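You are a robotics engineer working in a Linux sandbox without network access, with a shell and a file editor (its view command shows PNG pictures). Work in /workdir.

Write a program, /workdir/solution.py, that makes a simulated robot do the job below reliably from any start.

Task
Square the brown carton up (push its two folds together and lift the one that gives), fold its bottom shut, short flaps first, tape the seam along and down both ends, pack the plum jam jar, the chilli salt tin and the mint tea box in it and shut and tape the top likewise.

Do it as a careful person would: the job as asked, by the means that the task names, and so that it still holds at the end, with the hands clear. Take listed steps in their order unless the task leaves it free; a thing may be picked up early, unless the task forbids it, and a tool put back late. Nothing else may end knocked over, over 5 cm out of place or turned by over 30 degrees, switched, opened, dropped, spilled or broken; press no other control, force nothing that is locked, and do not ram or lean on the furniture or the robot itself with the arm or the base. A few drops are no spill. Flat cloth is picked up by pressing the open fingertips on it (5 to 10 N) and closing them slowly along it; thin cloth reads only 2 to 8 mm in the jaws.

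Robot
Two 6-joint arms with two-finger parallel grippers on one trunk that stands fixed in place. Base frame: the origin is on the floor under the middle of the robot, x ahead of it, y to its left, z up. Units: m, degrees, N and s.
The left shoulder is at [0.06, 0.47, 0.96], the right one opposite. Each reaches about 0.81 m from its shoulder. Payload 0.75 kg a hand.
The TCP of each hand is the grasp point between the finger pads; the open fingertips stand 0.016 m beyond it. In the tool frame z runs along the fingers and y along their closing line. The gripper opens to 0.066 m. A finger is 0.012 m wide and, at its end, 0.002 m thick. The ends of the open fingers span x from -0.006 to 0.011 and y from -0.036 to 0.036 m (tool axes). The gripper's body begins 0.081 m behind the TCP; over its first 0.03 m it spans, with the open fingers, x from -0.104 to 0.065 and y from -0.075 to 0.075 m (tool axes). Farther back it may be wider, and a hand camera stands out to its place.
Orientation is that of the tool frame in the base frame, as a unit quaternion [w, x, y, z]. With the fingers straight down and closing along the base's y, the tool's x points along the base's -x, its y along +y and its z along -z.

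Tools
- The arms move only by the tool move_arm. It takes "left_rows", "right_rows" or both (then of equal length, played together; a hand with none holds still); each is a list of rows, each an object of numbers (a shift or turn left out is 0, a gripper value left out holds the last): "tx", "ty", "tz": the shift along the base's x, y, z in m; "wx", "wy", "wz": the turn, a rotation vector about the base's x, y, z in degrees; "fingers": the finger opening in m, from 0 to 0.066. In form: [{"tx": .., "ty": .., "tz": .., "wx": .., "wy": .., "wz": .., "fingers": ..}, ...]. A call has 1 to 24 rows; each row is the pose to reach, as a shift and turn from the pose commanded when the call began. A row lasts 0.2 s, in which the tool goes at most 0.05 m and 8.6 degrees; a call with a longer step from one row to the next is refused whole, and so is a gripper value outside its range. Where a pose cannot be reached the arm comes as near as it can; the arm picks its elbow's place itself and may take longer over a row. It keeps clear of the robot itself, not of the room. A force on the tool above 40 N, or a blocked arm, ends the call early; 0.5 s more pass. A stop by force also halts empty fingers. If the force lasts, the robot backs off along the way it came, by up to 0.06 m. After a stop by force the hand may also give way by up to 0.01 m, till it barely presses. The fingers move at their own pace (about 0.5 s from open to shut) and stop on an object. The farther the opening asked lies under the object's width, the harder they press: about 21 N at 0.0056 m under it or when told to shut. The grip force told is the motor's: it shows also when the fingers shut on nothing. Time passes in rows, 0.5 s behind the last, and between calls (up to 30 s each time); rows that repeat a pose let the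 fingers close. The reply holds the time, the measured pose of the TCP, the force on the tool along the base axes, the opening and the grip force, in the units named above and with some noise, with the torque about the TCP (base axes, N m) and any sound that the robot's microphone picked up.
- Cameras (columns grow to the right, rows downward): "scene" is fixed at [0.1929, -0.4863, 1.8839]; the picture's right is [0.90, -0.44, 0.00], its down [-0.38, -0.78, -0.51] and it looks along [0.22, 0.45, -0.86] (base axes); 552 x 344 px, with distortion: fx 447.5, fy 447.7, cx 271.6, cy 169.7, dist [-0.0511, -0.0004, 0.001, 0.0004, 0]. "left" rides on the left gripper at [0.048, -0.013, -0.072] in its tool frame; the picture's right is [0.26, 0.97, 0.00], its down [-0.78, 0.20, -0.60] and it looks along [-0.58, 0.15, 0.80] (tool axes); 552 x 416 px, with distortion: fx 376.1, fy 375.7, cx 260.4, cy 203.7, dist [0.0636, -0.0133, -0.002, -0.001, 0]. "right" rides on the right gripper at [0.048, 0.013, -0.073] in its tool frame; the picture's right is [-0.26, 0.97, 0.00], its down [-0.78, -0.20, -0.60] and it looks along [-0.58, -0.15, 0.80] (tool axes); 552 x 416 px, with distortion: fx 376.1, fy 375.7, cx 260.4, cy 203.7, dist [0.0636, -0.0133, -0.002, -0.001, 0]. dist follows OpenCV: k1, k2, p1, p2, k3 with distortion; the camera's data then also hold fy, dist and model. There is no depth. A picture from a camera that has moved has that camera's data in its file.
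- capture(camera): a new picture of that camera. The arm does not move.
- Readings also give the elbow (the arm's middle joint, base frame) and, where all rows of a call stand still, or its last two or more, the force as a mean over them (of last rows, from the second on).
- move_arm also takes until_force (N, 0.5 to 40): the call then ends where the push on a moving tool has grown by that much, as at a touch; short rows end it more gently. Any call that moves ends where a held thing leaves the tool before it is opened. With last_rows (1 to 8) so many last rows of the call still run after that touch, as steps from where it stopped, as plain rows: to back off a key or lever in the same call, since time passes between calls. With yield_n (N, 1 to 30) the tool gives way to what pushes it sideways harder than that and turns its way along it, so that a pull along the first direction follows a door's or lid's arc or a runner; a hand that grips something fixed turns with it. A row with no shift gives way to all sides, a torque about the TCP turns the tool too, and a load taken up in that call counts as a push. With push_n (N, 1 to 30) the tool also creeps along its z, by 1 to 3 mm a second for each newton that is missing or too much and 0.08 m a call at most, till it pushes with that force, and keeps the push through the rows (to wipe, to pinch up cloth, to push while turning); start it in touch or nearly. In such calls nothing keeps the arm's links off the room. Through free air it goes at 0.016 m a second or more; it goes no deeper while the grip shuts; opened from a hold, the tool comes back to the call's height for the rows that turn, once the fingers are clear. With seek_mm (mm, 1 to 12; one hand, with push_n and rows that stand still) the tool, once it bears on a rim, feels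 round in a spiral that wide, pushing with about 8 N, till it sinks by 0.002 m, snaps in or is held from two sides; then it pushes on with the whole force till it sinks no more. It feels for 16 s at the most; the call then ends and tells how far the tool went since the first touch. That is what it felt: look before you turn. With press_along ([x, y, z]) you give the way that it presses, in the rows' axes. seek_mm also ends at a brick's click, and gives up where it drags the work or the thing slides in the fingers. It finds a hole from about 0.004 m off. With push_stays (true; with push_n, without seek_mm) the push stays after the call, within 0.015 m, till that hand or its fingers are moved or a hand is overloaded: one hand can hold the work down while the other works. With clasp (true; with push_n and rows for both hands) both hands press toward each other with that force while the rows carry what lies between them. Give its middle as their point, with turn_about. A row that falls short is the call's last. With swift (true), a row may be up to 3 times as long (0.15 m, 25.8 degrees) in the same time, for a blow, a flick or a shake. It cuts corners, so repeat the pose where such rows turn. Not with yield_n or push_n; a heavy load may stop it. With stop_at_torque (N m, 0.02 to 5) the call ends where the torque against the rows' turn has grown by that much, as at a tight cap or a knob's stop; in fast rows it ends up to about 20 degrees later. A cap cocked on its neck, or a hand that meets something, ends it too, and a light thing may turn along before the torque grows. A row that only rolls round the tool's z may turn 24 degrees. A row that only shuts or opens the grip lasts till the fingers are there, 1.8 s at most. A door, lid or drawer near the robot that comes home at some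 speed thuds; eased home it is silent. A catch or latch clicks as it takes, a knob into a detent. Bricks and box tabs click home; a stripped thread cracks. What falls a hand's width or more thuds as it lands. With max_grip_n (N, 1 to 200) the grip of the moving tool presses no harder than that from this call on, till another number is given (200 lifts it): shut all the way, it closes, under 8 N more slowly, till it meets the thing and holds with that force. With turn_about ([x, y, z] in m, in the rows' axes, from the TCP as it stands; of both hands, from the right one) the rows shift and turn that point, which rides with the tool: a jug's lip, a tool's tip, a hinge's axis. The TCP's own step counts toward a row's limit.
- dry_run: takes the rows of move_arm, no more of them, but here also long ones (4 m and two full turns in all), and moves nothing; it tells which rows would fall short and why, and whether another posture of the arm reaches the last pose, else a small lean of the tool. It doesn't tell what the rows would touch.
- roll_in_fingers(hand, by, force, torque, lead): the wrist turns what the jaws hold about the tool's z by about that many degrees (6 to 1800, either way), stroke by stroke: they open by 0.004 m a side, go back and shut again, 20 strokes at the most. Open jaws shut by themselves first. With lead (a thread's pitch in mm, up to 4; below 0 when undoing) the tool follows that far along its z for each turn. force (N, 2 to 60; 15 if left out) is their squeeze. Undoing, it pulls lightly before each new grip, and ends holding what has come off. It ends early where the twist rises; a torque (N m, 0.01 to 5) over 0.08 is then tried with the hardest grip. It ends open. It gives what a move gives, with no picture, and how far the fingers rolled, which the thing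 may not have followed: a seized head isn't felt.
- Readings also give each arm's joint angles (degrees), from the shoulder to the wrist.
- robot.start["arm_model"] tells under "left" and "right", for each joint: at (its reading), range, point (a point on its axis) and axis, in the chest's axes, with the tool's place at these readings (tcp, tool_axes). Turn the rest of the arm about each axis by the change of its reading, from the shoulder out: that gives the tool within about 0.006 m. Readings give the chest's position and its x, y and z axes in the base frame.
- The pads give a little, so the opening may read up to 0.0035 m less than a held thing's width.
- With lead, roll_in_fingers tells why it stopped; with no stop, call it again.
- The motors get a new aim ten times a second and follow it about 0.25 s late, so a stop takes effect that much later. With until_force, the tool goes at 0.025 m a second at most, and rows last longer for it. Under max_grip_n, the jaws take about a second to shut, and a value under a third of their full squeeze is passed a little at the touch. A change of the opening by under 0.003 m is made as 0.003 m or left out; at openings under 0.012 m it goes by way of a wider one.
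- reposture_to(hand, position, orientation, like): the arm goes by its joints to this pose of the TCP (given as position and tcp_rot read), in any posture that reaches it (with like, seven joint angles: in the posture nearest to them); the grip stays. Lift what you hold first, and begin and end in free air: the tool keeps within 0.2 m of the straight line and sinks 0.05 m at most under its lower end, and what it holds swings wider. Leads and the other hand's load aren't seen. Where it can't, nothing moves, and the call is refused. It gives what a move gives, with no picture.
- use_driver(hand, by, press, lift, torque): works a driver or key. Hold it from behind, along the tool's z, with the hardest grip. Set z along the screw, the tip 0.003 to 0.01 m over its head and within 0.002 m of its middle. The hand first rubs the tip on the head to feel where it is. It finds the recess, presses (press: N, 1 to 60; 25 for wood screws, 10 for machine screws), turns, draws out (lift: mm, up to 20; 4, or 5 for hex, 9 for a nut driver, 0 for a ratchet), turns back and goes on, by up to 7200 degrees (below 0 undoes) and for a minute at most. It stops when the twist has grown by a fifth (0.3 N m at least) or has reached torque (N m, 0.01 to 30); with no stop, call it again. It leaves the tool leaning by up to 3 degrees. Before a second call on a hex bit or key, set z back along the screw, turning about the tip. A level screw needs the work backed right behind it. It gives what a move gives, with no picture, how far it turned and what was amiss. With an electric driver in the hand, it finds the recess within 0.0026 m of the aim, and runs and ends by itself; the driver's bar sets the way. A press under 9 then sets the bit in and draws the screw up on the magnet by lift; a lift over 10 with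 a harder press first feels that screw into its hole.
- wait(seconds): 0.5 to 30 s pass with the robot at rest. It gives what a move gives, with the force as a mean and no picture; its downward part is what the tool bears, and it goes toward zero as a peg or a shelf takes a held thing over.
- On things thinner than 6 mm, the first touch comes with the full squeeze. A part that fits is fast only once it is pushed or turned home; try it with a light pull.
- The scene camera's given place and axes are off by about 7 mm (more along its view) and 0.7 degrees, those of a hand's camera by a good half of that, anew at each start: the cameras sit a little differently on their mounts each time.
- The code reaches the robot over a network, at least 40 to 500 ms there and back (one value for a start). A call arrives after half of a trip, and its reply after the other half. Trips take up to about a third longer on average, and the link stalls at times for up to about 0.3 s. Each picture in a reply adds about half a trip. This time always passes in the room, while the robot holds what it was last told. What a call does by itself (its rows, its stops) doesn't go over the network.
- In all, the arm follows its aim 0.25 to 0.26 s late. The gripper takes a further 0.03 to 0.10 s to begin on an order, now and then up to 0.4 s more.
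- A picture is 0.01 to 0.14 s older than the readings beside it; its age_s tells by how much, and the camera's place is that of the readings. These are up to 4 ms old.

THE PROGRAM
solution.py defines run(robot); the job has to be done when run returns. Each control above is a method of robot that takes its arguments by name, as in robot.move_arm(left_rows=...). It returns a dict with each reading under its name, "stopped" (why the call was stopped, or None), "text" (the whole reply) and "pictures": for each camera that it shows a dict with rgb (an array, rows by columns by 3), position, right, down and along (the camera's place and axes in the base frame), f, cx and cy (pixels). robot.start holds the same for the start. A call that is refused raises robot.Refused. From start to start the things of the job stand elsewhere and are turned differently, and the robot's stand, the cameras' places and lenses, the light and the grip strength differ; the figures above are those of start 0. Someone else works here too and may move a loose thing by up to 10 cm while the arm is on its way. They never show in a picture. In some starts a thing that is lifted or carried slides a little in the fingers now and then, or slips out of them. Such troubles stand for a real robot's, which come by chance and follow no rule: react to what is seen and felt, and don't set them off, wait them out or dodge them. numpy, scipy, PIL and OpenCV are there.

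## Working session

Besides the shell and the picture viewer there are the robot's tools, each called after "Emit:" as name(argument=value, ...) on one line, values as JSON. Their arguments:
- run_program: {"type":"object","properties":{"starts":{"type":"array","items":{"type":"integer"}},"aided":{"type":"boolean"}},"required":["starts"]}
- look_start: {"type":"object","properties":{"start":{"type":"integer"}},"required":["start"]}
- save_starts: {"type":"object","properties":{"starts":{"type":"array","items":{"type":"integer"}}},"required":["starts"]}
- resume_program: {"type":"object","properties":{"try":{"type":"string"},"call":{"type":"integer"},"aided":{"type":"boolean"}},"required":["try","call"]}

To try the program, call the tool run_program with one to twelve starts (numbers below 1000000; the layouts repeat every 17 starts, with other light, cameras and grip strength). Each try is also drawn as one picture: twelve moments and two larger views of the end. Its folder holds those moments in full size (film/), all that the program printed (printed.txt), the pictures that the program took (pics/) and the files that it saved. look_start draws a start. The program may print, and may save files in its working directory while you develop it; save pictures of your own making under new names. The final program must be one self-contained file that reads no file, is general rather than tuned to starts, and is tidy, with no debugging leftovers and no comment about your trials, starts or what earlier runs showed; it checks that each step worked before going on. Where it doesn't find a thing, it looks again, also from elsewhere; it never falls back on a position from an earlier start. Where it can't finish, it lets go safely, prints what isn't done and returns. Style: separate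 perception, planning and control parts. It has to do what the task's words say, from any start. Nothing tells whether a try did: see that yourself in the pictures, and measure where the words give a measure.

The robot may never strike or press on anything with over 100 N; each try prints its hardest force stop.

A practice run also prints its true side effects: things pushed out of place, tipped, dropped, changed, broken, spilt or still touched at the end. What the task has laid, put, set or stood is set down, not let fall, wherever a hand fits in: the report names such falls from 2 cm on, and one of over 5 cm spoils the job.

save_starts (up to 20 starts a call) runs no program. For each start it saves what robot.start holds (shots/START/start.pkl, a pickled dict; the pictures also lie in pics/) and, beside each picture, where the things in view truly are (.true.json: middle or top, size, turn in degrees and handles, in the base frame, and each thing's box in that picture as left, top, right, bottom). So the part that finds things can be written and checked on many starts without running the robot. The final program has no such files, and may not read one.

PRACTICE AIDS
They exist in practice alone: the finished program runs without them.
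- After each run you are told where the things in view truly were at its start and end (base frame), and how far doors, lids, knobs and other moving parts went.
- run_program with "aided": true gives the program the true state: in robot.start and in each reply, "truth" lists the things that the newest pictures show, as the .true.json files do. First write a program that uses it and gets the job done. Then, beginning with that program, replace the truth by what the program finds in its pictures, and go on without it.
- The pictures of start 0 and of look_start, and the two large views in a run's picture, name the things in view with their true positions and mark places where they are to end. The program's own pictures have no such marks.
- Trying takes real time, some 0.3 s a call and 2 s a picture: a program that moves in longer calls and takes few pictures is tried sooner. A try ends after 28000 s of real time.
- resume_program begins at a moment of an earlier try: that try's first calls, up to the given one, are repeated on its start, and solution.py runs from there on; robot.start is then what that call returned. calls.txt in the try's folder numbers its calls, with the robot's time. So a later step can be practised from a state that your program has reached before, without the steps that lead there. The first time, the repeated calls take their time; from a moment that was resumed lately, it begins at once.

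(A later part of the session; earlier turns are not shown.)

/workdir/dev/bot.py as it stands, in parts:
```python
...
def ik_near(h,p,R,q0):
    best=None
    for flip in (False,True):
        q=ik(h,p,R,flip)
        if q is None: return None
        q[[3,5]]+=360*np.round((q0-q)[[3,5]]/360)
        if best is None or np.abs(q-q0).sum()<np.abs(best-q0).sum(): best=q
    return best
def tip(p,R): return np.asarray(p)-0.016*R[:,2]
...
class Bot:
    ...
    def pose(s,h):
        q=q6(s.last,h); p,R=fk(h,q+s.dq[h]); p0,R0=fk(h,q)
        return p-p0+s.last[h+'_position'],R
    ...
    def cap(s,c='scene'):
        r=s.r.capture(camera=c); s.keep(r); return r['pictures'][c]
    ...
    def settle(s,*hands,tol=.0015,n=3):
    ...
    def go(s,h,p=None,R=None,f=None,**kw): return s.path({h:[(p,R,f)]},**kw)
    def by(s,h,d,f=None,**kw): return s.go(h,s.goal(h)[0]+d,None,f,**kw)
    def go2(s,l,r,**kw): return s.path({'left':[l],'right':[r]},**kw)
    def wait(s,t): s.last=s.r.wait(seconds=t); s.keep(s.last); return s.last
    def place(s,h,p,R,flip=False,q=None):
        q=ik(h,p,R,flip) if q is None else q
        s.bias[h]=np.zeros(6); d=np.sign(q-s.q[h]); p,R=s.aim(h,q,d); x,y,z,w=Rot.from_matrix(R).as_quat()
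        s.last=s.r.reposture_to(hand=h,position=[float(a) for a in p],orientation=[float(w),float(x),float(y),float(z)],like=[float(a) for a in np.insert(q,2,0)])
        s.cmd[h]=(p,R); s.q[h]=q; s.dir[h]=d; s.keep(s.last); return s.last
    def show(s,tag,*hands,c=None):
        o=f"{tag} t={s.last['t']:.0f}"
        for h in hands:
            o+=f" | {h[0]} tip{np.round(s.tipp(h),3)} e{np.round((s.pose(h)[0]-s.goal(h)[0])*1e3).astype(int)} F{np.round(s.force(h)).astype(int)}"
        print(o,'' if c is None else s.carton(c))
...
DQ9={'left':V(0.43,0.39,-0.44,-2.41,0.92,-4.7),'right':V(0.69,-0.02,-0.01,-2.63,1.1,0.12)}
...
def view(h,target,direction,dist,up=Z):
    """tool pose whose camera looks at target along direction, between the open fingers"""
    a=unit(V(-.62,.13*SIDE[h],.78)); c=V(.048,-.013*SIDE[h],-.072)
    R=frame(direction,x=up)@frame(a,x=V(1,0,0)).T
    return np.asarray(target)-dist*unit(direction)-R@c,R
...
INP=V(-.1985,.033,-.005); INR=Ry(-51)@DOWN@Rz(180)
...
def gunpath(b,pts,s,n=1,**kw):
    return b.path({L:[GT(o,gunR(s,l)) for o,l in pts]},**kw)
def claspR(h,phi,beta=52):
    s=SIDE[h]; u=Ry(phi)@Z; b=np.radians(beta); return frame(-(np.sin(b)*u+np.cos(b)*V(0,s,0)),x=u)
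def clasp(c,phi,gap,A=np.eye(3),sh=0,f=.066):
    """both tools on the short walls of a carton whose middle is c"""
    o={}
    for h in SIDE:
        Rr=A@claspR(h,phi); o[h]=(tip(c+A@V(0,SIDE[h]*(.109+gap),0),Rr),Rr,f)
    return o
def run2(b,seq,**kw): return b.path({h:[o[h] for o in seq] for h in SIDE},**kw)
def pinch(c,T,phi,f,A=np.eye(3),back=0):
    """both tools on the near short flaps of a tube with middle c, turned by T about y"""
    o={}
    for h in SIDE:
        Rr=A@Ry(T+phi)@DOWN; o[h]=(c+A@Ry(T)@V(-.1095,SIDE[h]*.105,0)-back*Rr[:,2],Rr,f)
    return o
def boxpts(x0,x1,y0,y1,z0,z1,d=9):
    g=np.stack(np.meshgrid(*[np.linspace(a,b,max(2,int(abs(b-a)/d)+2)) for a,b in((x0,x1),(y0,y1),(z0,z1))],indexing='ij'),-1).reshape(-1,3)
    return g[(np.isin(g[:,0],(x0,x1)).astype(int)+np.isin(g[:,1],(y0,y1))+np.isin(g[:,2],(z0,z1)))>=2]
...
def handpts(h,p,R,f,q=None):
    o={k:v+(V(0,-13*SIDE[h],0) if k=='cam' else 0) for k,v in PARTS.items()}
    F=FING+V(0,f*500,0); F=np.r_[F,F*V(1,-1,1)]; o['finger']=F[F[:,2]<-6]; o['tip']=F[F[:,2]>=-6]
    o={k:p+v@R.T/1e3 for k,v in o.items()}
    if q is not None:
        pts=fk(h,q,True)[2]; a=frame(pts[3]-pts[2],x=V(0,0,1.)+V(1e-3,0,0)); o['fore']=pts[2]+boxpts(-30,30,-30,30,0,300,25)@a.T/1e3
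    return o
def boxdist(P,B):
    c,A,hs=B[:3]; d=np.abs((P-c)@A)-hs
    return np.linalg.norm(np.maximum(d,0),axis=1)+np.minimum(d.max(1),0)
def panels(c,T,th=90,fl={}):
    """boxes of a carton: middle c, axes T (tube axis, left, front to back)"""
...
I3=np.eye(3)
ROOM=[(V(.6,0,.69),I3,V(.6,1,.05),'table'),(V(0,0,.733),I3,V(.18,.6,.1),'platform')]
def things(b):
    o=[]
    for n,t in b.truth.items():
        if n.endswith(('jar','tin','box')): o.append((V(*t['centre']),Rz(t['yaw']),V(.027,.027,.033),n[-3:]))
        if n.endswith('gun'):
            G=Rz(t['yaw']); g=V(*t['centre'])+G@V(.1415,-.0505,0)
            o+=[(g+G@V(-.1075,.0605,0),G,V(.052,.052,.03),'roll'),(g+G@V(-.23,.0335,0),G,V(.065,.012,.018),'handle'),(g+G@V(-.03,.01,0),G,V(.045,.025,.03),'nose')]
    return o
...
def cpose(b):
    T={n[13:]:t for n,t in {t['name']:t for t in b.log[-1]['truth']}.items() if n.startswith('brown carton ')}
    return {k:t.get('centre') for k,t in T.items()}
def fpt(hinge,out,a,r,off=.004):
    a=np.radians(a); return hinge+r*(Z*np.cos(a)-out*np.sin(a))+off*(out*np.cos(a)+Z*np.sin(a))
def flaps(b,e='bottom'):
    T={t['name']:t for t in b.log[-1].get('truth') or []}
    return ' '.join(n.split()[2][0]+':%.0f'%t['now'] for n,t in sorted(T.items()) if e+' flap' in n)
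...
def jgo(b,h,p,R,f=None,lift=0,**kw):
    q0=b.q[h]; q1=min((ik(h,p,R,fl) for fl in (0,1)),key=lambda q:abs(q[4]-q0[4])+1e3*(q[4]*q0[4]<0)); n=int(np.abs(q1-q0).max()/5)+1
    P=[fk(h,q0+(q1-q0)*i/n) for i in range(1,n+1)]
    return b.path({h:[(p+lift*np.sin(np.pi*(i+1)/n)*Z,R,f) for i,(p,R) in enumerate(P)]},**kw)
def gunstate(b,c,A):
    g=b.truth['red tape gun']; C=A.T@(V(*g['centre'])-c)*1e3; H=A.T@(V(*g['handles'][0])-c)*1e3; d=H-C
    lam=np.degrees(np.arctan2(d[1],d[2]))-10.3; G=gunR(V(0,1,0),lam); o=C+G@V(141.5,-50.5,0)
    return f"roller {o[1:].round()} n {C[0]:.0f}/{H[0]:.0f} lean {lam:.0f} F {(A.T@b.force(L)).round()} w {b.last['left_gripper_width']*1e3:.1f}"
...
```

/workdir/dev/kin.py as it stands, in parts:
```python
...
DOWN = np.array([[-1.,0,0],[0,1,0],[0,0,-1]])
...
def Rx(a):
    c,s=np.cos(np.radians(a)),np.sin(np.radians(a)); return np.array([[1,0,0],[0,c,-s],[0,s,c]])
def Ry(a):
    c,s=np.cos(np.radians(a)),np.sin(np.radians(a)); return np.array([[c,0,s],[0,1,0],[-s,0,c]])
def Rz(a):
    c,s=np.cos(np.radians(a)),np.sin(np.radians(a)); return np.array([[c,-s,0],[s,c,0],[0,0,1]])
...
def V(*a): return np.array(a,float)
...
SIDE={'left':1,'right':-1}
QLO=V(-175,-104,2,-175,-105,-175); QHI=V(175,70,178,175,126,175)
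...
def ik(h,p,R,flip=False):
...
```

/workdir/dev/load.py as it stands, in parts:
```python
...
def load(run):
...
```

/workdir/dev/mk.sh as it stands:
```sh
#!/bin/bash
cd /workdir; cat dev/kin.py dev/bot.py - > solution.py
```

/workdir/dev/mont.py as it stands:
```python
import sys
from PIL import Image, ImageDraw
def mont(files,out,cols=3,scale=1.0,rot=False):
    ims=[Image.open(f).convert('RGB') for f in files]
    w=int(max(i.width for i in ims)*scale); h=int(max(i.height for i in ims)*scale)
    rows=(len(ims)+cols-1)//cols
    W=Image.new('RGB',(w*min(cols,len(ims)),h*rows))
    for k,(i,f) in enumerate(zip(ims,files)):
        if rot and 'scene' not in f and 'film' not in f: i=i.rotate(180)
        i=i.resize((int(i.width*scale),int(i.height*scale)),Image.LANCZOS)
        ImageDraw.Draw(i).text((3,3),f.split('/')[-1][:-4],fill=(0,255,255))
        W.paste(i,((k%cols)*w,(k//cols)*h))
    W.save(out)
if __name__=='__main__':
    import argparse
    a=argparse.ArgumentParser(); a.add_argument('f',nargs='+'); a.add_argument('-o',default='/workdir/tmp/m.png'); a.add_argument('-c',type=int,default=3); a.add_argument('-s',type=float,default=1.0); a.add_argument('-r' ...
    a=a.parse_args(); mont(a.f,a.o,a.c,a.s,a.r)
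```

Emit:
resume_program(try="042_start9", call=113, aided=true)

```text
start 9: the program ran to its end; ended at 269 s after 40 calls; force stops 0; side effects: carton front bottom is still touched; tape gun is still touched; picture: runs/044_start9/film.png
truly, at the start (base frame, m): brown carton middle [0.415, 0.07, 0.742], turned -90.0 degrees; plum jam jar middle [0.583, -0.303, 0.775], turned 97.0 degrees; brown carton inside top [0.372, 0.07, 0.818], turned -90.0 degrees; chilli salt tin middle [0.494, -0.313, 0.77], turned 97.0 degrees; mint tea box middle [0.404, -0.324, 0.777], turned 97.0 degrees; brown carton left bottom flap middle [0.332, 0.1, 0.748], turned to 0.0 degrees (shut 90.0, open 0.0); brown carton front bottom flap middle [0.328, 0.07, 0.742], turned to 0.0 degrees (shut 90.0, open 0.0); brown carton left wall middle [0.415, 0.1, 0.748], turned to 2.0 degrees (shut 90.0, open 0.0); pantry tray middle [0.494, -0.313, 0.746], turned 97.0 degrees; brown carton right wall middle [0.414, -0.11, 0.744], turned to 2.0 degrees (shut 90.0, open 0.0); brown carton left top flap middle [0.497, 0.1, 0.748], turned to 0.0 degrees (shut 90.0, open 0.0); brown carton front top flap middle [0.501, 0.07, 0.742], turned to 0.0 degrees (shut 90.0, open 0.0); brown carton back wall middle [0.414, -0.08, 0.751], turned to 178.0 degrees (shut 90.0, open 0.0); brown carton back bottom flap middle [0.328, -0.08, 0.751], turned to 0.0 degrees (shut 90.0, open 0.0); brown carton back top flap middle [0.501, -0.08, 0.751], turned to 0.0 degrees (shut 90.0, open 0.0); red tape gun middle [0.456, 0.35, 0.769], turned 0.0 degrees
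truly, at the end (base frame, m): brown carton middle [0.318, 0.09, 0.864], turned -135.0 degrees; plum jam jar middle [0.583, -0.303, 0.775], turned 97.0 degrees; brown carton inside top [0.372, 0.036, 0.906], turned -135.0 degrees; chilli salt tin middle [0.494, -0.313, 0.77], turned 97.0 degrees; mint tea box middle [0.404, -0.324, 0.777], turned 97.0 degrees; brown carton right bottom flap middle [0.323, -0.016, 0.907], turned to 92.2 degrees (shut 90.0, open 0.0); brown carton back bottom flap middle [0.395, 0.004, 0.912], turned to 90.3 degrees (shut 90.0, open 0.0); brown carton front bottom flap middle [0.345, 0.063, 0.912], turned to 90.4 degrees (shut 90.0, open 0.0); brown carton right wall middle [0.295, -0.043, 0.864], turned to 87.5 degrees (shut 90.0, open 0.0); red tape gun middle [0.586, 0.246, 0.992], turned -141.0 degrees; brown carton left bottom flap middle [0.417, 0.084, 0.908], turned to 90.5 degrees (shut 90.0, open 0.0); brown carton right top flap middle [0.295, -0.042, 0.781], turned to -0.0 degrees (shut 90.0, open 0.0); leaflet middle [0.805, 0.05, 0.873], turned -90.0 degrees; pantry tray middle [0.494, -0.313, 0.746], turned 97.0 degrees
truly, parts that move: brown carton left bottom flap turns from 90 (shut) to 0 (open) degrees: 0 at the start, 0 to 90.5 on the way, 90.5 at the end; brown carton front bottom flap turns from 90 (shut) to 0 (open) degrees: 0 at the start, 0 to 90.4 on the way, 90.4 at the end; brown carton left wall turns from 90 (shut) to 0 (open) degrees: 2 at the start, 2 to 87.5 on the way, 87.5 at the end; brown carton right wall turns from 90 (shut) to 0 (open) degrees: 2 at the start, 2 to 87.5 on the way, 87.5 at the end; brown carton left top flap turns from 90 (shut) to 0 (open) degrees: 0 at the start, 0 to 0 on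 the way, 0 at the end; brown carton front top flap turns from 90 (shut) to 0 (open) degrees: 0 at the start, 0 to 0 on the way, 0 at the end; brown carton back wall turns from 90 (shut) to 0 (open) degrees: 178 at the start, 92.5 to 178 on the way, 92.5 at the end; brown carton back bottom flap turns from 90 (shut) to 0 (open) degrees: 0 at the start, 0 to 90.4 on the way, 90.3 at the end
corner 213.1 roller [-112.   14.] n 5/3 lean 0 F [-5.  4. -8.] w 22.0 b:87 f:90 l:90 r:92 [0.32, 0.088, 0.864]
over 215.9 roller [-106.   19.] n 1/1 lean 1 F [ 7. -4. -1.] w 22.0 b:87 f:90 l:90 r:92 [0.32, 0.088, 0.864]
down 218.1 roller [-103.   11.] n -2/-1 lean 0 F [ 5. -3.  5.] w 21.8 b:90 f:90 l:90 r:92 [0.32, 0.088, 0.864]
top 220.5 roller [-88.  11.] n -5/-4 lean 0 F [ 5. -3.  6.] w 21.8 b:90 f:90 l:90 r:92 [0.32, 0.088, 0.864]
   ! 223.3 ['heard: rip']
top 223.3 roller [-53.  11.] n -4/-4 lean 0 F [ 3. -3.  6.] w 21.8 b:90 f:90 l:90 r:92 [0.32, 0.088, 0.864]
free 227.3 roller [-54.  11.] n -4/-4 lean 1 F [ 4. -3.  6.] w 21.8 b:90 f:90 l:90 r:92 [0.32, 0.088, 0.864]
   ! 233.3 ['heard: rip, rip']
top 233.3 roller [-10.  11.] n -4/-2 lean 9 F [ 3. -2.  6.] w 21.8 b:90 f:90 r:92 [0.32, 0.088, 0.864]
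   ! 237.3 ['heard: rip']
top 237.3 roller [32. 11.] n -2/0 lean 23 F [-3. -1.  5.] w 22.0 b:90 f:90 l:90 r:92 [0.32, 0.088, 0.864]
   ! 241.5 ['heard: rip, rip']
top 241.5 roller [79. 11.] n -1/1 lean 38 F [-3. -3.  1.] w 22.0 b:90 f:90 l:90 r:92 [0.32, 0.088, 0.864]
hold 246.5 roller [78. 11.] n -1/1 lean 38 F [-3. -2.  0.] w 22.0 b:90 f:90 l:90 r:92 [0.32, 0.088, 0.864]
end 249.3 roller [88. 12.] n -0/1 lean 43 F [-4. -3.  0.] w 22.0 b:90 f:90 l:90 r:92 [0.32, 0.088, 0.864]
over 256.4 roller [115.   5.] n 4/2 lean 62 F [-4. -3. -5.] w 21.8 b:90 f:90 l:90 r:92 [0.32, 0.088, 0.864]
   ! 258.4 ['heard: rip']
press 258.4 roller [114.   6.] n 3/3 lean 60 F [ 5.  9. -2.] w 22.0 b:90 f:90 l:90 r:92 [0.32, 0.088, 0.864]
wall 261.2 roller [116.   2.] n 3/5 lean 66 F [ 2. 12. 10.] w 22.1 b:90 f:90 l:90 r:92 [0.316, 0.091, 0.864]
away 263.6 roller [147. -36.] n 0/8 lean 61 F [-5. -5. -4.] w 22.0 b:90 f:90 l:90 r:92 [0.318, 0.09, 0.864]
away 266.0 roller [175. -37.] n -1/8 lean 60 F [-5. -6. -5.] w 22.0 b:90 f:90 l:90 r:92 [0.318, 0.09, 0.864]
   ! 268.4 ['heard: snap']
away 268.4 roller [205. -37.] n -1/8 lean 60 F [-5. -7. -4.] w 22.0 b:90 f:90 l:90 r:92 [0.318, 0.09, 0.864]
```

```bash
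cd /workdir; P=$(ls -d runs/0* | tail -1)/pics; python3 dev/mont.py $(ls $P/*scene.png | tail -17 | sed -n '6p;9p;14p;15p;17p') $(ls $P/*right.png | tail -1) -c 3 -r
```

```text
(no output)
```

View /workdir/tmp/m.png

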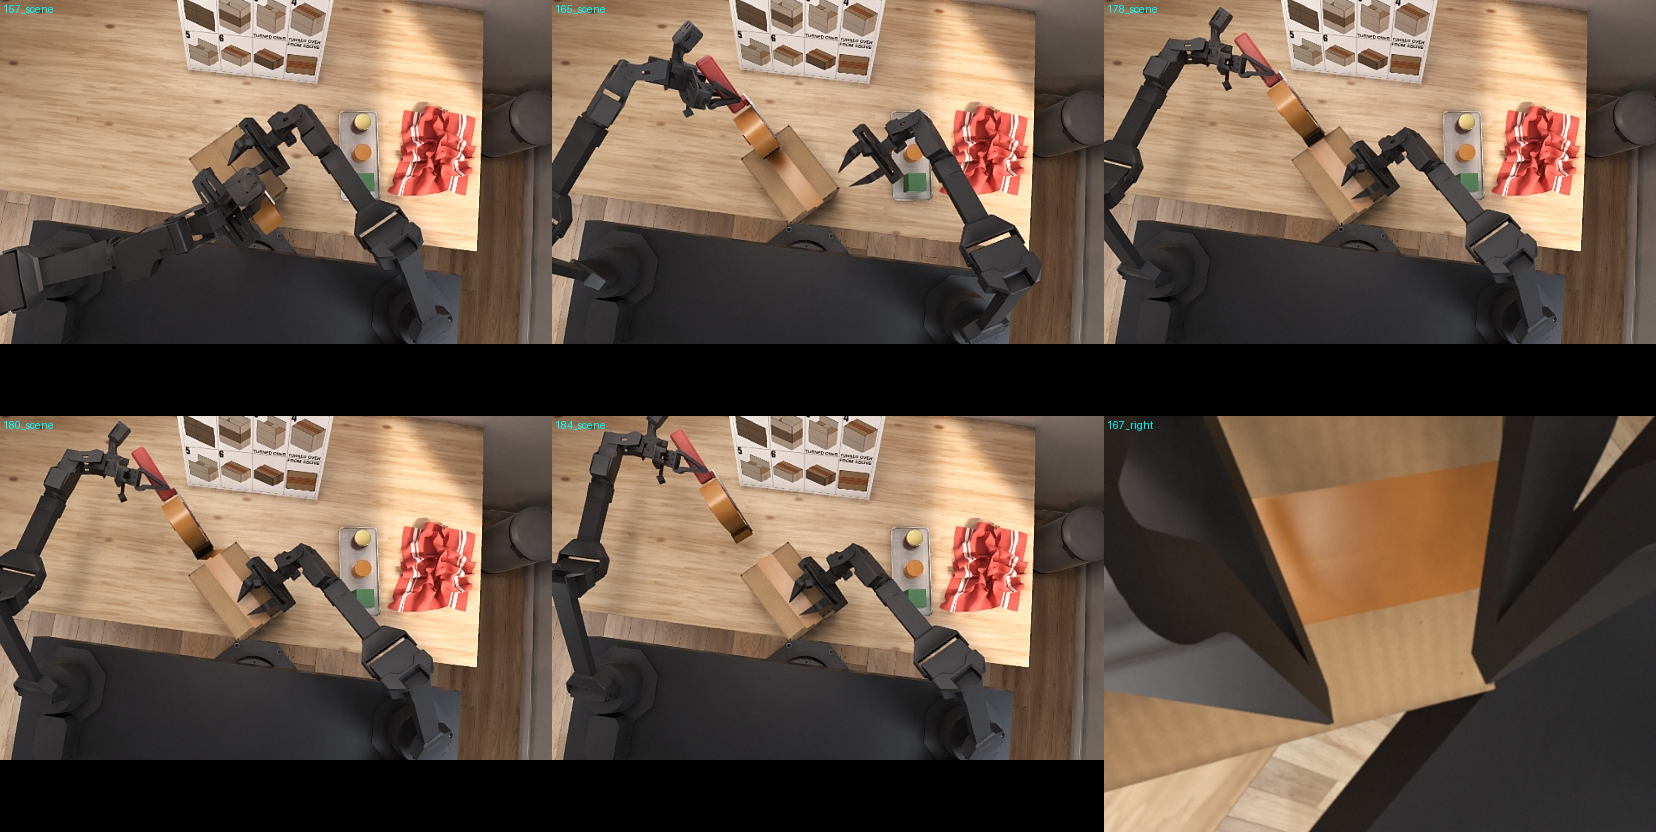

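```bash
cd /workdir; grep -E " (249|246)\.[0-9] s" runs/044_start9/calls.txt; cat >> dev/bot.py <<'EOF'
def rollerread(b,c,A):
    p,Rr=b.pose(L); G=Rr@INR.T; return (A.T@(p-G@INP-c)*1e3).round()
def putgun(b,centre,yaw):
    A=Rz(yaw); o=V(*centre)+A@V(.1415,-.0505,0); Rr=A@Ry(-25)@DOWN@Rz(180); p=o+A@V(-.1985,.033,0); p[2]=.7665
    jgo(b,L,p+V(.02,0,.28),Rr); b.go(L,p+A@V(.02,0,.11),Rr); b.settle(L)
    b.go(L,p+A@V(.008,0,.05),Rr,speed=.008); b.load[L]=(2,V(0,0,0)); b.go(L,p,Rr,speed=.006); b.load[L]=(0,V(0,0,0)); b.go(L,p,Rr); b.settle(L)
    b.cap(); print('gun',b.truth['red tape gun'])
    b.go(L,None,None,.045); b.by(L,V(0,0,.05),speed=.012); b.by(L,V(0,0,.1)); b.cap(); print('gun',b.truth['red tape gun'])
EOF
cat > tmp/e.py <<'EOF'
@guarded
def run(robot,S):
    b=S['b']=Bot(robot,DQ9,'044_start9'); b.f={L:0,R:.04}
    c=V(.3725,.0315,.9145); A=Rz(-45); W=lambda *a:c+A@V(*a); s=A[:,1]
    b.obst=panels(c-.0505*Z,A@Ry(90),fl=dict(lb=90,rb=90,fb=90,bb=90))
    def G(pts,**k): gunpath(b,[(W(0,l,z),lam) for l,z,lam in pts],s,**k)
    def tell(t): b.cap(); print(t,b.last['t'],gunstate(b,c,A),'read',rollerread(b,c,A),b.truth['brown carton']['centre'])
    G([(.128,.012,45)],speed=.005,F={L:-8*Z}); tell('end')
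    G([(.138,.004,52),(.138,-.010,62)],speed=.005,turn=3); tell('over'); b.settle(L); tell('settled')
    G([(.1205,-.010,62)],speed=.005,F={L:-5*s}); tell('press')
    G([(.1205,-.052,62)],speed=.006,F={L:-5*s}); tell('wall')
    G([(.15,-.052,62)],speed=.008); G([(.24,-.03,62)],speed=.012); tell('away')
    G([(.2,.06,62)]); b.obst=[]
    b.by(R,V(0,0,.05)); b.by(R,V(0,-.15,0),f=.066)
    putgun(b,(.456,.35,.769),0)
    b.place(L,*view(L,W(0,.107,-.02),V(-.25,-.6,-.65),.25)); b.cap(L)
    b.place(R,*view(R,W(0,-.107,-.01),V(.35,.7,-.6),.24)); b.cap(R)
EOF
dev/mk.sh < tmp/e.py; python3 dev/mock.py 9 044 249.3
```

```text
137 246.5 s move_arm
138 246.9 s capture
139 249.3 s move_arm
140 249.7 s capture
['solution.py", line 177, in run', 'solution.py", line 318, in run', 'r/solution.py", line 312, in G', 'tion.py", line 196, in gunpath', 'olution.py", line 107, in path'] <run_path>.Unreach: left [0.6508 0.3027 1.0041] None
mock done, t=261
```

```bash
cd /workdir; python3 - <<'EOF'
s=open('tmp/e.py').read()
s=s.replace("G([(.15,-.052,62)],speed=.008); G([(.24,-.03,62)],speed=.012); tell('away')\n    G([(.2,.06,62)]); b.obst=[]","G([(.15,-.052,62)],speed=.008)\n    for k in range(1,6): G([(.15+k*.01,-.052+k*.018,62-4*k)],speed=.008); tell('away')\n    b.obst=[]; b.by(L,V(-.04,.04,.04))")
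open('tmp/e.py','w').write(s)
EOF
dev/mk.sh < tmp/e.py; python3 dev/mock.py 9 044 249.3
```

```text
MOCK: t=282 line 322 close l-gun-table:-31
mock done, t=297
```

Emit:
resume_program(try="044_start9", call=139, aided=true)

```text
start 9: the program ran to its end; ended at 319 s after 41 calls; force stops 0; side effects: none; picture: runs/045_start9/film.png
truly, at the start (base frame, m): brown carton middle [0.415, 0.07, 0.742], turned -90.0 degrees; plum jam jar middle [0.583, -0.303, 0.775], turned 97.0 degrees; brown carton inside top [0.372, 0.07, 0.818], turned -90.0 degrees; chilli salt tin middle [0.494, -0.313, 0.77], turned 97.0 degrees; mint tea box middle [0.404, -0.324, 0.777], turned 97.0 degrees; brown carton left bottom flap middle [0.332, 0.1, 0.748], turned to 0.0 degrees (shut 90.0, open 0.0); brown carton front bottom flap middle [0.328, 0.07, 0.742], turned to 0.0 degrees (shut 90.0, open 0.0); brown carton left wall middle [0.415, 0.1, 0.748], turned to 2.0 degrees (shut 90.0, open 0.0); pantry tray middle [0.494, -0.313, 0.746], turned 97.0 degrees; brown carton right wall middle [0.414, -0.11, 0.744], turned to 2.0 degrees (shut 90.0, open 0.0); brown carton left top flap middle [0.497, 0.1, 0.748], turned to 0.0 degrees (shut 90.0, open 0.0); brown carton front top flap middle [0.501, 0.07, 0.742], turned to 0.0 degrees (shut 90.0, open 0.0); brown carton back wall middle [0.414, -0.08, 0.751], turned to 178.0 degrees (shut 90.0, open 0.0); brown carton back bottom flap middle [0.328, -0.08, 0.751], turned to 0.0 degrees (shut 90.0, open 0.0); brown carton back top flap middle [0.501, -0.08, 0.751], turned to 0.0 degrees (shut 90.0, open 0.0); red tape gun middle [0.456, 0.35, 0.769], turned 0.0 degrees
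truly, at the end (base frame, m): brown carton middle [0.319, 0.087, 0.864], turned -135.0 degrees; plum jam jar middle [0.583, -0.303, 0.775], turned 97.0 degrees; brown carton inside top [0.374, 0.033, 0.906], turned -135.0 degrees; chilli salt tin middle [0.494, -0.313, 0.77], turned 97.0 degrees; mint tea box middle [0.404, -0.324, 0.777], turned 97.0 degrees; brown carton left bottom flap middle [0.419, 0.081, 0.908], turned to 90.5 degrees (shut 90.0, open 0.0); brown carton right bottom flap middle [0.324, -0.019, 0.907], turned to 92.2 degrees (shut 90.0, open 0.0); brown carton right wall middle [0.297, -0.045, 0.864], turned to 87.5 degrees (shut 90.0, open 0.0); brown carton left wall middle [0.447, 0.107, 0.864], turned to 87.5 degrees (shut 90.0, open 0.0); brown carton front bottom flap middle [0.346, 0.06, 0.912], turned to 90.4 degrees (shut 90.0, open 0.0); brown carton back bottom flap middle [0.397, 0.002, 0.912], turned to 90.3 degrees (shut 90.0, open 0.0); brown carton right top flap middle [0.296, -0.045, 0.782], turned to -0.0 degrees (shut 90.0, open 0.0); brown carton back wall middle [0.424, -0.025, 0.864], turned to 92.5 degrees (shut 90.0, open 0.0); brown carton left top flap middle [0.447, 0.107, 0.782], turned to 0.0 degrees (shut 90.0, open 0.0); red tape gun middle [0.455, 0.348, 0.769], turned 0.0 degrees; brown carton back top flap middle [0.424, -0.025, 0.778], turned to 1.1 degrees (shut 90.0, open 0.0)
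truly, parts that move: brown carton left bottom flap turns from 90 (shut) to 0 (open) degrees: 0 at the start, 0 to 90.5 on the way, 90.5 at the end; brown carton front bottom flap turns from 90 (shut) to 0 (open) degrees: 0 at the start, 0 to 90.4 on the way, 90.4 at the end; brown carton left wall turns from 90 (shut) to 0 (open) degrees: 2 at the start, 2 to 87.5 on the way, 87.5 at the end; brown carton right wall turns from 90 (shut) to 0 (open) degrees: 2 at the start, 2 to 87.5 on the way, 87.5 at the end; brown carton left top flap turns from 90 (shut) to 0 (open) degrees: 0 at the start, 0 to 0 on the way, 0 at the end; brown carton front top flap turns from 90 (shut) to 0 (open) degrees: 0 at the start, 0 to 1.1 on the way, 1.1 at the end; brown carton back wall turns from 90 (shut) to 0 (open) degrees: 178 at the start, 92.5 to 178 on the way, 92.5 at the end; brown carton back bottom flap turns from 90 (shut) to 0 (open) degrees: 0 at the start, 0 to 90.4 on the way, 90.3 at the end
   ! 251.9 ['heard: rip']
end 251.9 roller [126.  -2.] n -1/0 lean 44 F [-4. -2. -6.] w 21.8 read [ -8. 129.  -1.] [0.32, 0.088, 0.864]
over 257.1 roller [129.   6.] n 6/4 lean 63 F [-4. -3. -4.] w 21.8 read [  5. 134.   5.] [0.32, 0.088, 0.864]
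settled 260.0 roller [133. -11.] n 3/2 lean 62 F [ 5.  4. -4.] w 21.8 read [ -1. 137. -10.] [0.32, 0.088, 0.864]
   ! 262.4 ['heard: rip']
press 262.4 roller [119. -19.] n 1/1 lean 60 F [ 5.  8. -4.] w 22.1 read [ -4. 118. -12.] [0.319, 0.087, 0.864]
wall 265.4 roller [120. -60.] n 0/1 lean 59 F [ 1.  4. -3.] w 22.3 read [ -5. 117. -51.] [0.319, 0.087, 0.864]
away 269.5 roller [162. -45.] n 2/1 lean 56 F [ 1.  0. -5.] w 22.3 read [ -3. 160. -37.] [0.319, 0.087, 0.864]
away 271.9 roller [175. -25.] n 3/1 lean 51 F [ 2.  3. -5.] w 22.3 read [ -2. 171. -19.] [0.319, 0.087, 0.864]
away 274.3 roller [187. -11.] n 2/2 lean 46 F [ 3.  4. -5.] w 22.3 read [ -2. 181.  -2.] [0.319, 0.087, 0.864]
away 276.7 roller [197.   9.] n 2/1 lean 43 F [ 0. -1. -7.] w 22.3 read [ -2. 192.  16.] [0.319, 0.087, 0.864]
   ! 279.3 ['heard: snap']
away 279.3 roller [209.  29.] n 2/1 lean 39 F [-6. -5. -8.] w 22.3 read [ -2. 203.  37.] [0.319, 0.087, 0.864]
gun {'name': 'red tape gun', 'centre': [0.455, 0.348, 0.769], 'size': [0.307, 0.125, 0.058], 'yaw': 0.0, 'tilt': 0, 'foot_top_z': [0.74, 0.798], 'handles': [[0.361, 0.332, 0.769]]}
gun {'name': 'red tape gun', 'centre': [0.455, 0.348, 0.769], 'size': [0.307, 0.125, 0.058], 'yaw': 0.0, 'tilt': 0, 'foot_top_z': [0.74, 0.798], 'handles': [[0.361, 0.332, 0.769]]}
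```

```bash
cd /workdir; P=$(ls -d runs/0* | tail -1)/pics; python3 dev/mont.py $(ls $P/*.png | tail -3) -c 3 -r
```

```text
(no output)
```

View /workdir/tmp/m.png

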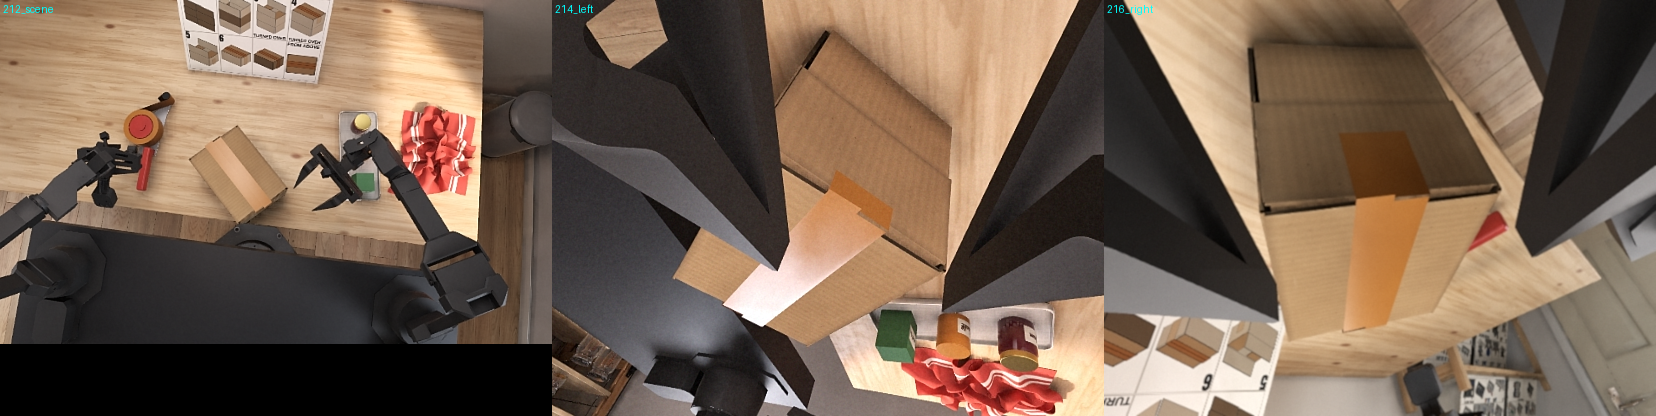

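```bash
cd /workdir; for r in 032 033 037; do echo "== $r"; awk '/^@guarded/{c++} c>=1' runs/${r}_start9/solution.py | awk '/^def run\(robot,S\)/{p=1} p'; done; tail -1 runs/045_start9/calls.txt
```

```text
== 032
def run(robot,S):
    b=S['b']=Bot(robot,DQ9); b.obst=things(b)
    X=.4145; RL=Rx(-20)@DOWN; RR=Rx(15)@DOWN
    b.go2((V(X,.15,.86),RL,0),(V(X,-.13,.86),RR,0))
    P=lambda x,z,y=0:((tip(V(x,.13+y,z),RL),RL,0),(tip(V(x,-.11+y,z),RR),RR,0))
    b.go2(*P(X,.765)); b.settle(L,R); F={L:V(0,0,-4),R:V(0,0,-4)}
    b.go2(*P(X,.751),speed=.005,F=F); b.go2(*P(X+.06,.751,-.02),speed=.008,F=F); b.go2(*P(X+.06,.80)); b.cap()
    c=b.truth['brown carton']; print(b.carton()); A=Rz(c['yaw']+90); O=V(max(c['centre'][0],.465),c['centre'][1],0); W=lambda x,y,z:O+A@V(x,y,z)
    RL=A@Ry(-45)@frame([0,0,-1],x=[0,1,0]); xe=-.1195; yr=-.257; yp=.01
    def hook(p,t=18): RR=A@Rx(t)@DOWN; return (p-RR@V(0,-.025,.016),RR,.05)
    b.go2((tip(W(xe-.008,yp,.80),RL),RL,0),hook(W(-.04,yr-.01,.80)))
    b.go2((tip(W(xe-.008,yp,.765),RL),RL,0),hook(W(-.04,yr-.01,.765))); b.settle(L,R)
    b.go2((tip(W(xe-.008,yp,.7475),RL),RL,0),hook(W(-.04,yr-.01,.7415)),speed=.006)
    b.by(L,A@V(.010,0,0),speed=.004)
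    b.by(L,V(0,0,-.002),F={L:V(0,0,-7)}); b.show('pin',L,c=1)
    def arc(a,h=0):
        c,s=np.cos(np.radians(a)),np.sin(np.radians(a)); t=np.interp(a,[45,100],[18,45]); m=np.radians(min(t-5,90-a)); d=np.interp(a,[30,80],[.0105,.02])
        return hook(W(-.04,-.105-.152*c-.002*s+d*np.sin(m),.747+.152*s-d*np.cos(m)+h),t)
    def push(a): return {R:A@(V(-.3,1,0)+V(0,0,-.6)*min(a/60,1))*np.interp(a,[8,30,60],[5,3,2])}
    b.go(R,*arc(2),speed=.004,F=push(0)); b.show('under',L,R,c=0)
    a=2
    for top in (8,15,30,60,90):
        b.path({R:[arc(k) for k in np.linspace(a,top,4)[1:]]},speed=.006,F=push(top)); a=top
        b.cap(); b.show('a%d'%a,L,R,c=0)
    b.path({R:[arc(k) for k in np.linspace(90,135,8)[1:]]},speed=.01,F={R:V(0,1,-3)}); b.wait(13); b.cap(); b.show('over',L,R,c=0)
    b.by(L,V(0,0,.005)); b.by(L,V(-.018,0,.002),speed=.006); b.by(L,V(-.012,0,.07)); b.cap(); b.show("off",c=0)
    b.path({R:[arc(k) for k in np.linspace(135,78,8)[1:]]},speed=.012); b.by(R,V(0,-.02,.04)); b.cap(); b.show('rel',R,c=0)
== 033
def run(robot,S):
    b=S['b']=Bot(robot,DQ9,'032_start9')
    T=b.truth; c=V(.474,.0655,.819); A=Rz(-2); b.obst=panels(c,A)+things(b); b.f={L:0,R:.05}
    b.go2((V(.29,.14,.89),None,0),(V(.34,-.10,.95),None,.05)); b.go2((V(.29,.178,.88),Ry(-50)@DOWN,.05),(V(.30,-.06,.9),Ry(-50)@DOWN,.05)); b.cap()
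    run2(b,[pinch(c,0,-62,.05,A,back=.05)]); b.settle(L,R)
    run2(b,[pinch(c,0,-62,.05,A)],speed=.015); run2(b,[pinch(c,0,-62,0,A)]); b.show('pinch',L,R); b.obst=things(b)
    c1=V(c[0]-.02,.03,.88); c2=V(.345,.0,.885)
    run2(b,[pinch(c1,0,-62,0)],speed=.02); b.cap(); b.show('up',L,R,c=0)
    run2(b,[pinch(c1+(c2-c1)*k,90*k,-62,0) for k in np.linspace(0,1,10)[1:]]); b.cap(); b.show('turned',L,R,c=0)
    c2[2]=.8635
    run2(b,[pinch(c2,90,-62,0)],speed=.01); b.cap(); b.show('down',L,R,c=1); b.obst=panels(c2,Ry(90))
    run2(b,[pinch(c2,90,-62,.04)],speed=.01); run2(b,[pinch(c2+V(0,0,.035),90,-75,.04)]); b.cap(); b.show('free',c=1)
== 037
def run(robot,S):
    b=S['b']=Bot(robot,DQ9,'032_start9')
    T=b.truth; c=V(.474,.0655,.819); A=Rz(-2); b.obst=panels(c,A)+things(b); b.f={L:0,R:.05}
    b.go2((V(.29,.14,.89),None,0),(V(.34,-.10,.95),None,.05)); b.go2((V(.29,.178,.88),Ry(-60)@DOWN,.05),(V(.30,-.06,.9),Ry(-50)@DOWN,.05))
    run2(b,[pinch(c,0,.05,A,back=.04)]); b.settle(L,R)
    run2(b,[pinch(c,0,.05,A)],speed=.015); run2(b,[pinch(c,0,0,A)]); b.obst=things(b)
    c1=V(c[0]-.02,.04,.88); c2=V(.34,0,.88)
    run2(b,[pinch(c1,0,0,A)],speed=.02)
    run2(b,[pinch(c1+(c2-c1)*k,90*k,0,A) for k in np.linspace(0,1,10)[1:]])
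    c2[2]=.8635; run2(b,[pinch(c2,90,0,A)],speed=.01); ph={L:-100,R:-80}; run2(b,[pinch(c2,90,.03,A),pinch(c2,90,.03,A,phi=ph)]); run2(b,[pinch(c2,90,0,A,phi=ph)]); c3=V(.36,.03,.873)
    run2(b,[pinch(c2+.01*Z,90,0,A,phi=ph),pinch(c3,90,0,Rz(-50),phi=ph)][:1]+[pinch(c2+.01*Z+(c3-c2-.01*Z)*k,90,0,Rz(-2-48*k),phi=ph) for k in np.linspace(0,1,7)[1:]]); A=Rz(-50); c2=c3
    c2[2]=.8625; c=c2
    run2(b,[pinch(c2,90,0,A,phi=ph)],speed=.01); b.obst=[p for p in panels(c,A@Ry(90)) if p[3] not in('lb','rb')]+things(b); c[2]=.864
    run2(b,[pinch(c2,90,.04,A,phi=ph)],speed=.01); b.cap(); b.show('free',c=1); print(cpose(b).get('left wall'),cpose(b).get('right wall'))
    W=lambda *a:c+A@V(*a)
    def sf(a,r=.05,off=.002):
        o={}
        for h in SIDE:
            s=SIDE[h]; Rr=A@Rx(-s*np.interp(a,[0,90,120,170],[25,18,14,0]))@Ry(-6)@DOWN; o[h]=(tip(fpt(W(.008,s*.107,.0445),A@V(0,s,0),a,np.interp(a,[110,150],[r,.035]),off),Rr),Rr,0)
        return o
    run2(b,[pinch(c2,90,.04,A,up=.03,phi=ph)])
    run2(b,[sf(0,.09,.025),sf(0,.05,.012)]); b.settle(L,R)
    run2(b,[sf(k) for k in np.linspace(0,170,12)[1:]],speed=.02); b.wait(6); b.cap(); print(flaps(b))
    run2(b,[sf(k) for k in np.linspace(170,70,6)[1:]],speed=.02); b.cap(); print(flaps(b),'|',flaps(b,'top'),b.carton())
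    def lf(a,r=.062,off=.005):
        o={}
        for h in SIDE:
            s=SIDE[h]; out=A@V(-s,0,0); Rr=A@Ry(-s*np.interp(a,[0,90],[30,35]))@DOWN
            o[h]=(tip(fpt(c+out*.077+V(0,0,.0485),out,a,r,off),Rr),Rr,0)
        return o
    b.go2((W(0,.08,.14),None,0),(W(0,-.08,.14),None,0))
    run2(b,[lf(0,.10,.03)]); run2(b,[lf(0,.062,.012)]); b.settle(L,R); b.obst=things(b)
    run2(b,[lf(k) for k in np.linspace(0,90,8)[1:]],speed=.012,F={L:-3*Z,R:-3*Z}); b.wait(8); b.cap(); b.show('long',L,R); print(flaps(b),'|',flaps(b,'top'),b.carton())
    run2(b,[lf(k) for k in np.linspace(90,30,4)[1:]],speed=.012); b.cap(); print(flaps(b),'|',flaps(b,'top'),b.carton()); print(cpose(b))
180 318.8 s capture
```

```bash
cd /workdir; python3 - <<'EOF'
s=open('dev/bot.py').read()
a=s.index("def pinch("); e=s.index("def boxpts(")
s=s[:a]+'''def pinch(c,T,f,A=np.eye(3),back=0,up=0,phi={'left':-62,'right':-62}):
    o={}
    for h in SIDE:
        Rr=A@Ry(T+phi[h])@DOWN; o[h]=(c+A@Ry(T)@V(-.1095,SIDE[h]*.107,0)-back*Rr[:,2]+up*Z,Rr,f)
    return o
'''+s[e:]
open('dev/bot.py','w').write(s)
EOF
cat > tmp/e.py <<'EOF'
@guarded
def run(robot,S):
    b=S['b']=Bot(robot,DQ9,'045_start9'); b.f={L:.066,R:.066}
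    c=V(.3715,.031,.864); A=Rz(-45); shut=dict(lb=90,rb=90,fb=90,bb=90)
    b.obst=panels(c,A@Ry(90),fl=shut)+things(b)
    def tell(t): b.cap(); b.show(t,L,R,c=0)
    for h,v in clasp(c+.12*Z,-58,.05,A).items(): b.place(h,*v[:2])
    run2(b,[clasp(c+.12*Z,-58,.05,A),clasp(c,-58,.02,A)]); b.settle(L,R)
    F=lambda A:{h:-5*SIDE[h]*A[:,1] for h in SIDE}
    run2(b,[clasp(c,-58,0,A)],speed=.006,F=F(A)); tell('clasp'); b.obst=things(b)
    c1=c+V(.01,0,.04); c2=V(.45,.04,.90)
    run2(b,[clasp(c1,-58,0,A)],speed=.012,F=F(A)); tell('up')
    for k in (.25,.5,.75,1):
        B=Rz(-45*(1-k)); run2(b,[clasp(c1+(c2-c1)*k*.5,-58+30*k,0,B)],speed=.02,turn=5,F=F(B))
    tell('spun')
    run2(b,[clasp(c1+(c2-c1)*(.5+.5*k),-28+60*k,0,B) for k in np.linspace(0,1,7)[1:]],speed=.02,turn=5,F=F(B)); tell('turned')
    c2[2]=.819; run2(b,[clasp(c2,32,0,B)],speed=.01,F=F(B)); tell('down')
    b.obst=panels(c2,I3,fl=dict(lt=90,rt=90,ft=90,bt=90))+things(b)
    run2(b,[clasp(c2,32,.025,B)],speed=.01); run2(b,[clasp(c2+V(-.03,0,.04),0,.04,B)]); tell('free')
    c=c2; A=I3
    b.go2((V(.28,.17,.90),Ry(-60)@DOWN,.05),(V(.28,-.09,.90),Ry(-60)@DOWN,.05))
    run2(b,[pinch(c,0,.05,A,back=.04)]); b.settle(L,R)
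    run2(b,[pinch(c,0,.05,A)],speed=.015); run2(b,[pinch(c,0,0,A)]); b.obst=things(b)
    c1=V(c[0]-.02,.03,.86); c2=V(.35,0,.84)
    run2(b,[pinch(c1,0,0,A)],speed=.02)
    run2(b,[pinch(c1+(c2-c1)*k,90*k,0,A) for k in np.linspace(0,1,10)[1:]])
    c2[2]=.79; run2(b,[pinch(c2,90,0,A)],speed=.01); tell('stands')
    ph={L:-100,R:-80}; run2(b,[pinch(c2,90,.03,A),pinch(c2,90,.03,A,phi=ph)]); run2(b,[pinch(c2,90,0,A,phi=ph)]); c3=V(.37,.01,.80)
    run2(b,[pinch(c2+.01*Z+(c3-c2-.01*Z)*k,90,0,Rz(-45*k),phi=ph) for k in np.linspace(0,1,7)]); A=Rz(-45); c=c3; c[2]=.789
    run2(b,[pinch(c,90,0,A,phi=ph)],speed=.01); c[2]=.7905; b.obst=[p for p in panels(c,A@Ry(90),fl=dict(lt=90,rt=90,ft=90,bt=90)) if p[3] not in('lb','rb')]+things(b)
    run2(b,[pinch(c,90,.04,A,phi=ph)],speed=.01); run2(b,[pinch(c,90,.04,A,phi=ph,up=.05)]); tell('free'); print(cpose(b))
    def sp(a,r=.06,up=0):
        o={}
        for h in SIDE:
            s=SIDE[h]; out=A@V(-s,0,0); Rr=A@Rx(-s*20)@DOWN
            o[h]=(tip(fpt(c+out*.077+A@V(0,s*.05,.0485+up),out,a,r,-.006),Rr),Rr,0)
        return o
    run2(b,[sp(20,up=.06),sp(20)]); b.settle(L,R); b.obst=[]
    run2(b,[sp(a) for a in np.linspace(0,-60,5)],speed=.01); b.wait(2); b.cap(); print(flaps(b,'top'))
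    run2(b,[sp(a) for a in np.linspace(-50,10,5)],speed=.015); run2(b,[sp(10,up=.06)]); b.cap(); print(flaps(b,'top')); tell('end')
EOF
dev/mk.sh < tmp/e.py; python3 dev/mock.py 9 045
```

```text
MOCK: t=322 line 313 close r-rail-platform:-2
MOCK: body on platform right [ 0.269 -0.06   0.869]
MOCK: body on platform right [ 0.27  -0.059  0.867]
MOCK: t=326 line 315 close r-rail-platform:-2
MOCK: body on platform right [ 0.276 -0.054  0.876]
MOCK: body on platform right [ 0.28  -0.049  0.876]
MOCK: body on platform right [ 0.284 -0.046  0.877]
MOCK: body on platform right [ 0.287 -0.042  0.877]
MOCK: jump right [  55.   11.  117.  -92.    8. -128.] [  51.   13.  115.  -53.    1. -169.]
MOCK: jump right [  51.   13.  115.  -53.    1. -169.] [  47.   14.  113. -134.   -8.  -91.]
['solution.py", line 177, in run', 'solution.py", line 326, in run', 'solution.py", line 154, in go2', 'olution.py", line 107, in path'] <run_path>.Unreach: right [ 0.3733 -0.1092  0.8811] [  48.8194   18.7167  102.6818 -179.2097  -38.4899  -70.5667]
mock done, t=341
```

```bash
cd /workdir; cat > dev/ev.py <<'EOF'
exec(open('/workdir/dev/kin.py').read()); exec(open('/workdir/dev/bot.py').read())
import itertools
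def evalpath(h,P,f=.066,obst=None,flip=0):
    """reach margin mm, joint margin deg, min|q5|, max step, clearance mm"""
    q=None; reach=jm=q5=cl=999; step=0; who=''
    for k,(p,Rr,*_) in enumerate(P):
        reach=min(reach,1e3*(.606-np.linalg.norm(p-.1997*Rr[:,2]-V(.06,.47*SIDE[h],.96))))
        n=ik(h,p,Rr,flip) if q is None else ik_near(h,p,Rr,q)
        if n is None: return (reach,-99,0,99,-99,'')
        if q is not None: step=max(step,np.abs(n-q).max())
        q=n; jm=min(jm,(q-QLO).min(),(QHI-q).min()); q5=min(q5,abs(q[4]))
        if obst is not None:
            for nm,X in handpts(h,p,Rr,f,q).items():
                if nm=='tip': continue
                for B in ROOM+obst(k):
                    d=1e3*boxdist(X,B).min()
                    if d<cl: cl,who=d,nm+'-'+B[3]
    return int(reach),int(jm),int(q5),int(step),int(cl),who
EOF
cat > tmp/q.py <<'EOF'
exec(open('/workdir/dev/ev.py').read())
c=V(.37,.03,.864); res={L:[],R:[]}
for x2,y2,fr in itertools.product((.42,.45),(0,.04),(0,.3,.6,1)):
  c1=c+V(.01,0,.04); c2=V(x2,y2,.90)
  S=[(c,-45,0),(c1,-45,0)]+[(c1+(c2-c1)*k*.7,-45*(1-k),90*fr*k) for k in np.linspace(0,1,9)[1:]]+[(c1+(c2-c1)*(.7+.3*k),0,90*(fr+(1-fr)*k)) for k in np.linspace(0,1,9)[1:]]+[(V(x2,y2,.819),0,90)]
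  best={}
  for h in SIDE:
    o=[]
    for be,ph in itertools.product((25,35,45,55,65,72),range(-70,-10,10)):
        P=[(tip(cc+Rz(a)@V(0,SIDE[h]*.109,0),Rr),Rr) for cc,a,T in S for Rr in [Rz(a)@claspR(h,ph+T,be)]]
        e=evalpath(h,P); sc=min(e[0]/2,e[1],e[2])
        if sc>6: e=evalpath(h,P[:1]+P[-1:],obst=lambda k:[]); sc=min(sc,e[4]); o.append((sc,be,ph,evalpath(h,P)[:4],e[4:]))
    best[h]=sorted(o)[-1:]
  print(x2,y2,fr,best[L],best[R])
EOF
python3 tmp/q.py
```

```text
0.42 0 0 [(25, 35, -60, (131, 25, 35, 25), (37, 'bump-table'))] []
0.42 0 0.3 [(26, 35, -60, (131, 26, 35, 17), (37, 'bump-table'))] []
0.42 0 0.6 [(30, 45, -70, (136, 30, 31, 14), (66, 'bump-table'))] []
0.42 0 1 [(30, 55, -70, (111, 30, 37, 26), (73, 'rail-table'))] [(9, 45, -30, (67, 9, 9, 59), (14, 'bump-platform'))]
0.42 0.04 0 [(26, 35, -60, (131, 26, 38, 24), (37, 'bump-table'))] []
0.42 0.04 0.3 [(26, 35, -60, (131, 26, 38, 16), (37, 'bump-table'))] []
0.42 0.04 0.6 [(30, 45, -70, (153, 30, 33, 13), (66, 'bump-table'))] []
0.42 0.04 1 [(33, 55, -70, (129, 33, 38, 25), (73, 'rail-table'))] [(8, 45, -30, (50, 8, 10, 64), (14, 'bump-platform'))]
0.45 0 0 [(23, 35, -60, (115, 23, 35, 25), (37, 'bump-table'))] []
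0.45 0 0.3 [(24, 35, -70, (132, 24, 35, 18), (39, 'bump-table'))] []
0.45 0 0.6 [(27, 45, -70, (110, 27, 33, 14), (66, 'bump-table'))] []
0.45 0 1 [(27, 45, -70, (110, 27, 50, 19), (66, 'bump-table'))] [(4, 45, -50, (72, 17, 8, 45), (4, 'rail-platform'))]
0.45 0.04 0 [(25, 35, -60, (129, 25, 38, 23), (37, 'bump-table'))] []
0.45 0.04 0.3 [(25, 35, -60, (129, 25, 38, 16), (37, 'bump-table'))] []
0.45 0.04 0.6 [(29, 45, -70, (125, 29, 35, 13), (66, 'bump-table'))] [(4, 45, -50, (55, 13, 7, 24), (4, 'rail-platform'))]
0.45 0.04 1 [(29, 55, -70, (102, 29, 39, 25), (73, 'rail-table'))] [(4, 45, -50, (55, 13, 9, 53), (4, 'rail-platform'))]
```

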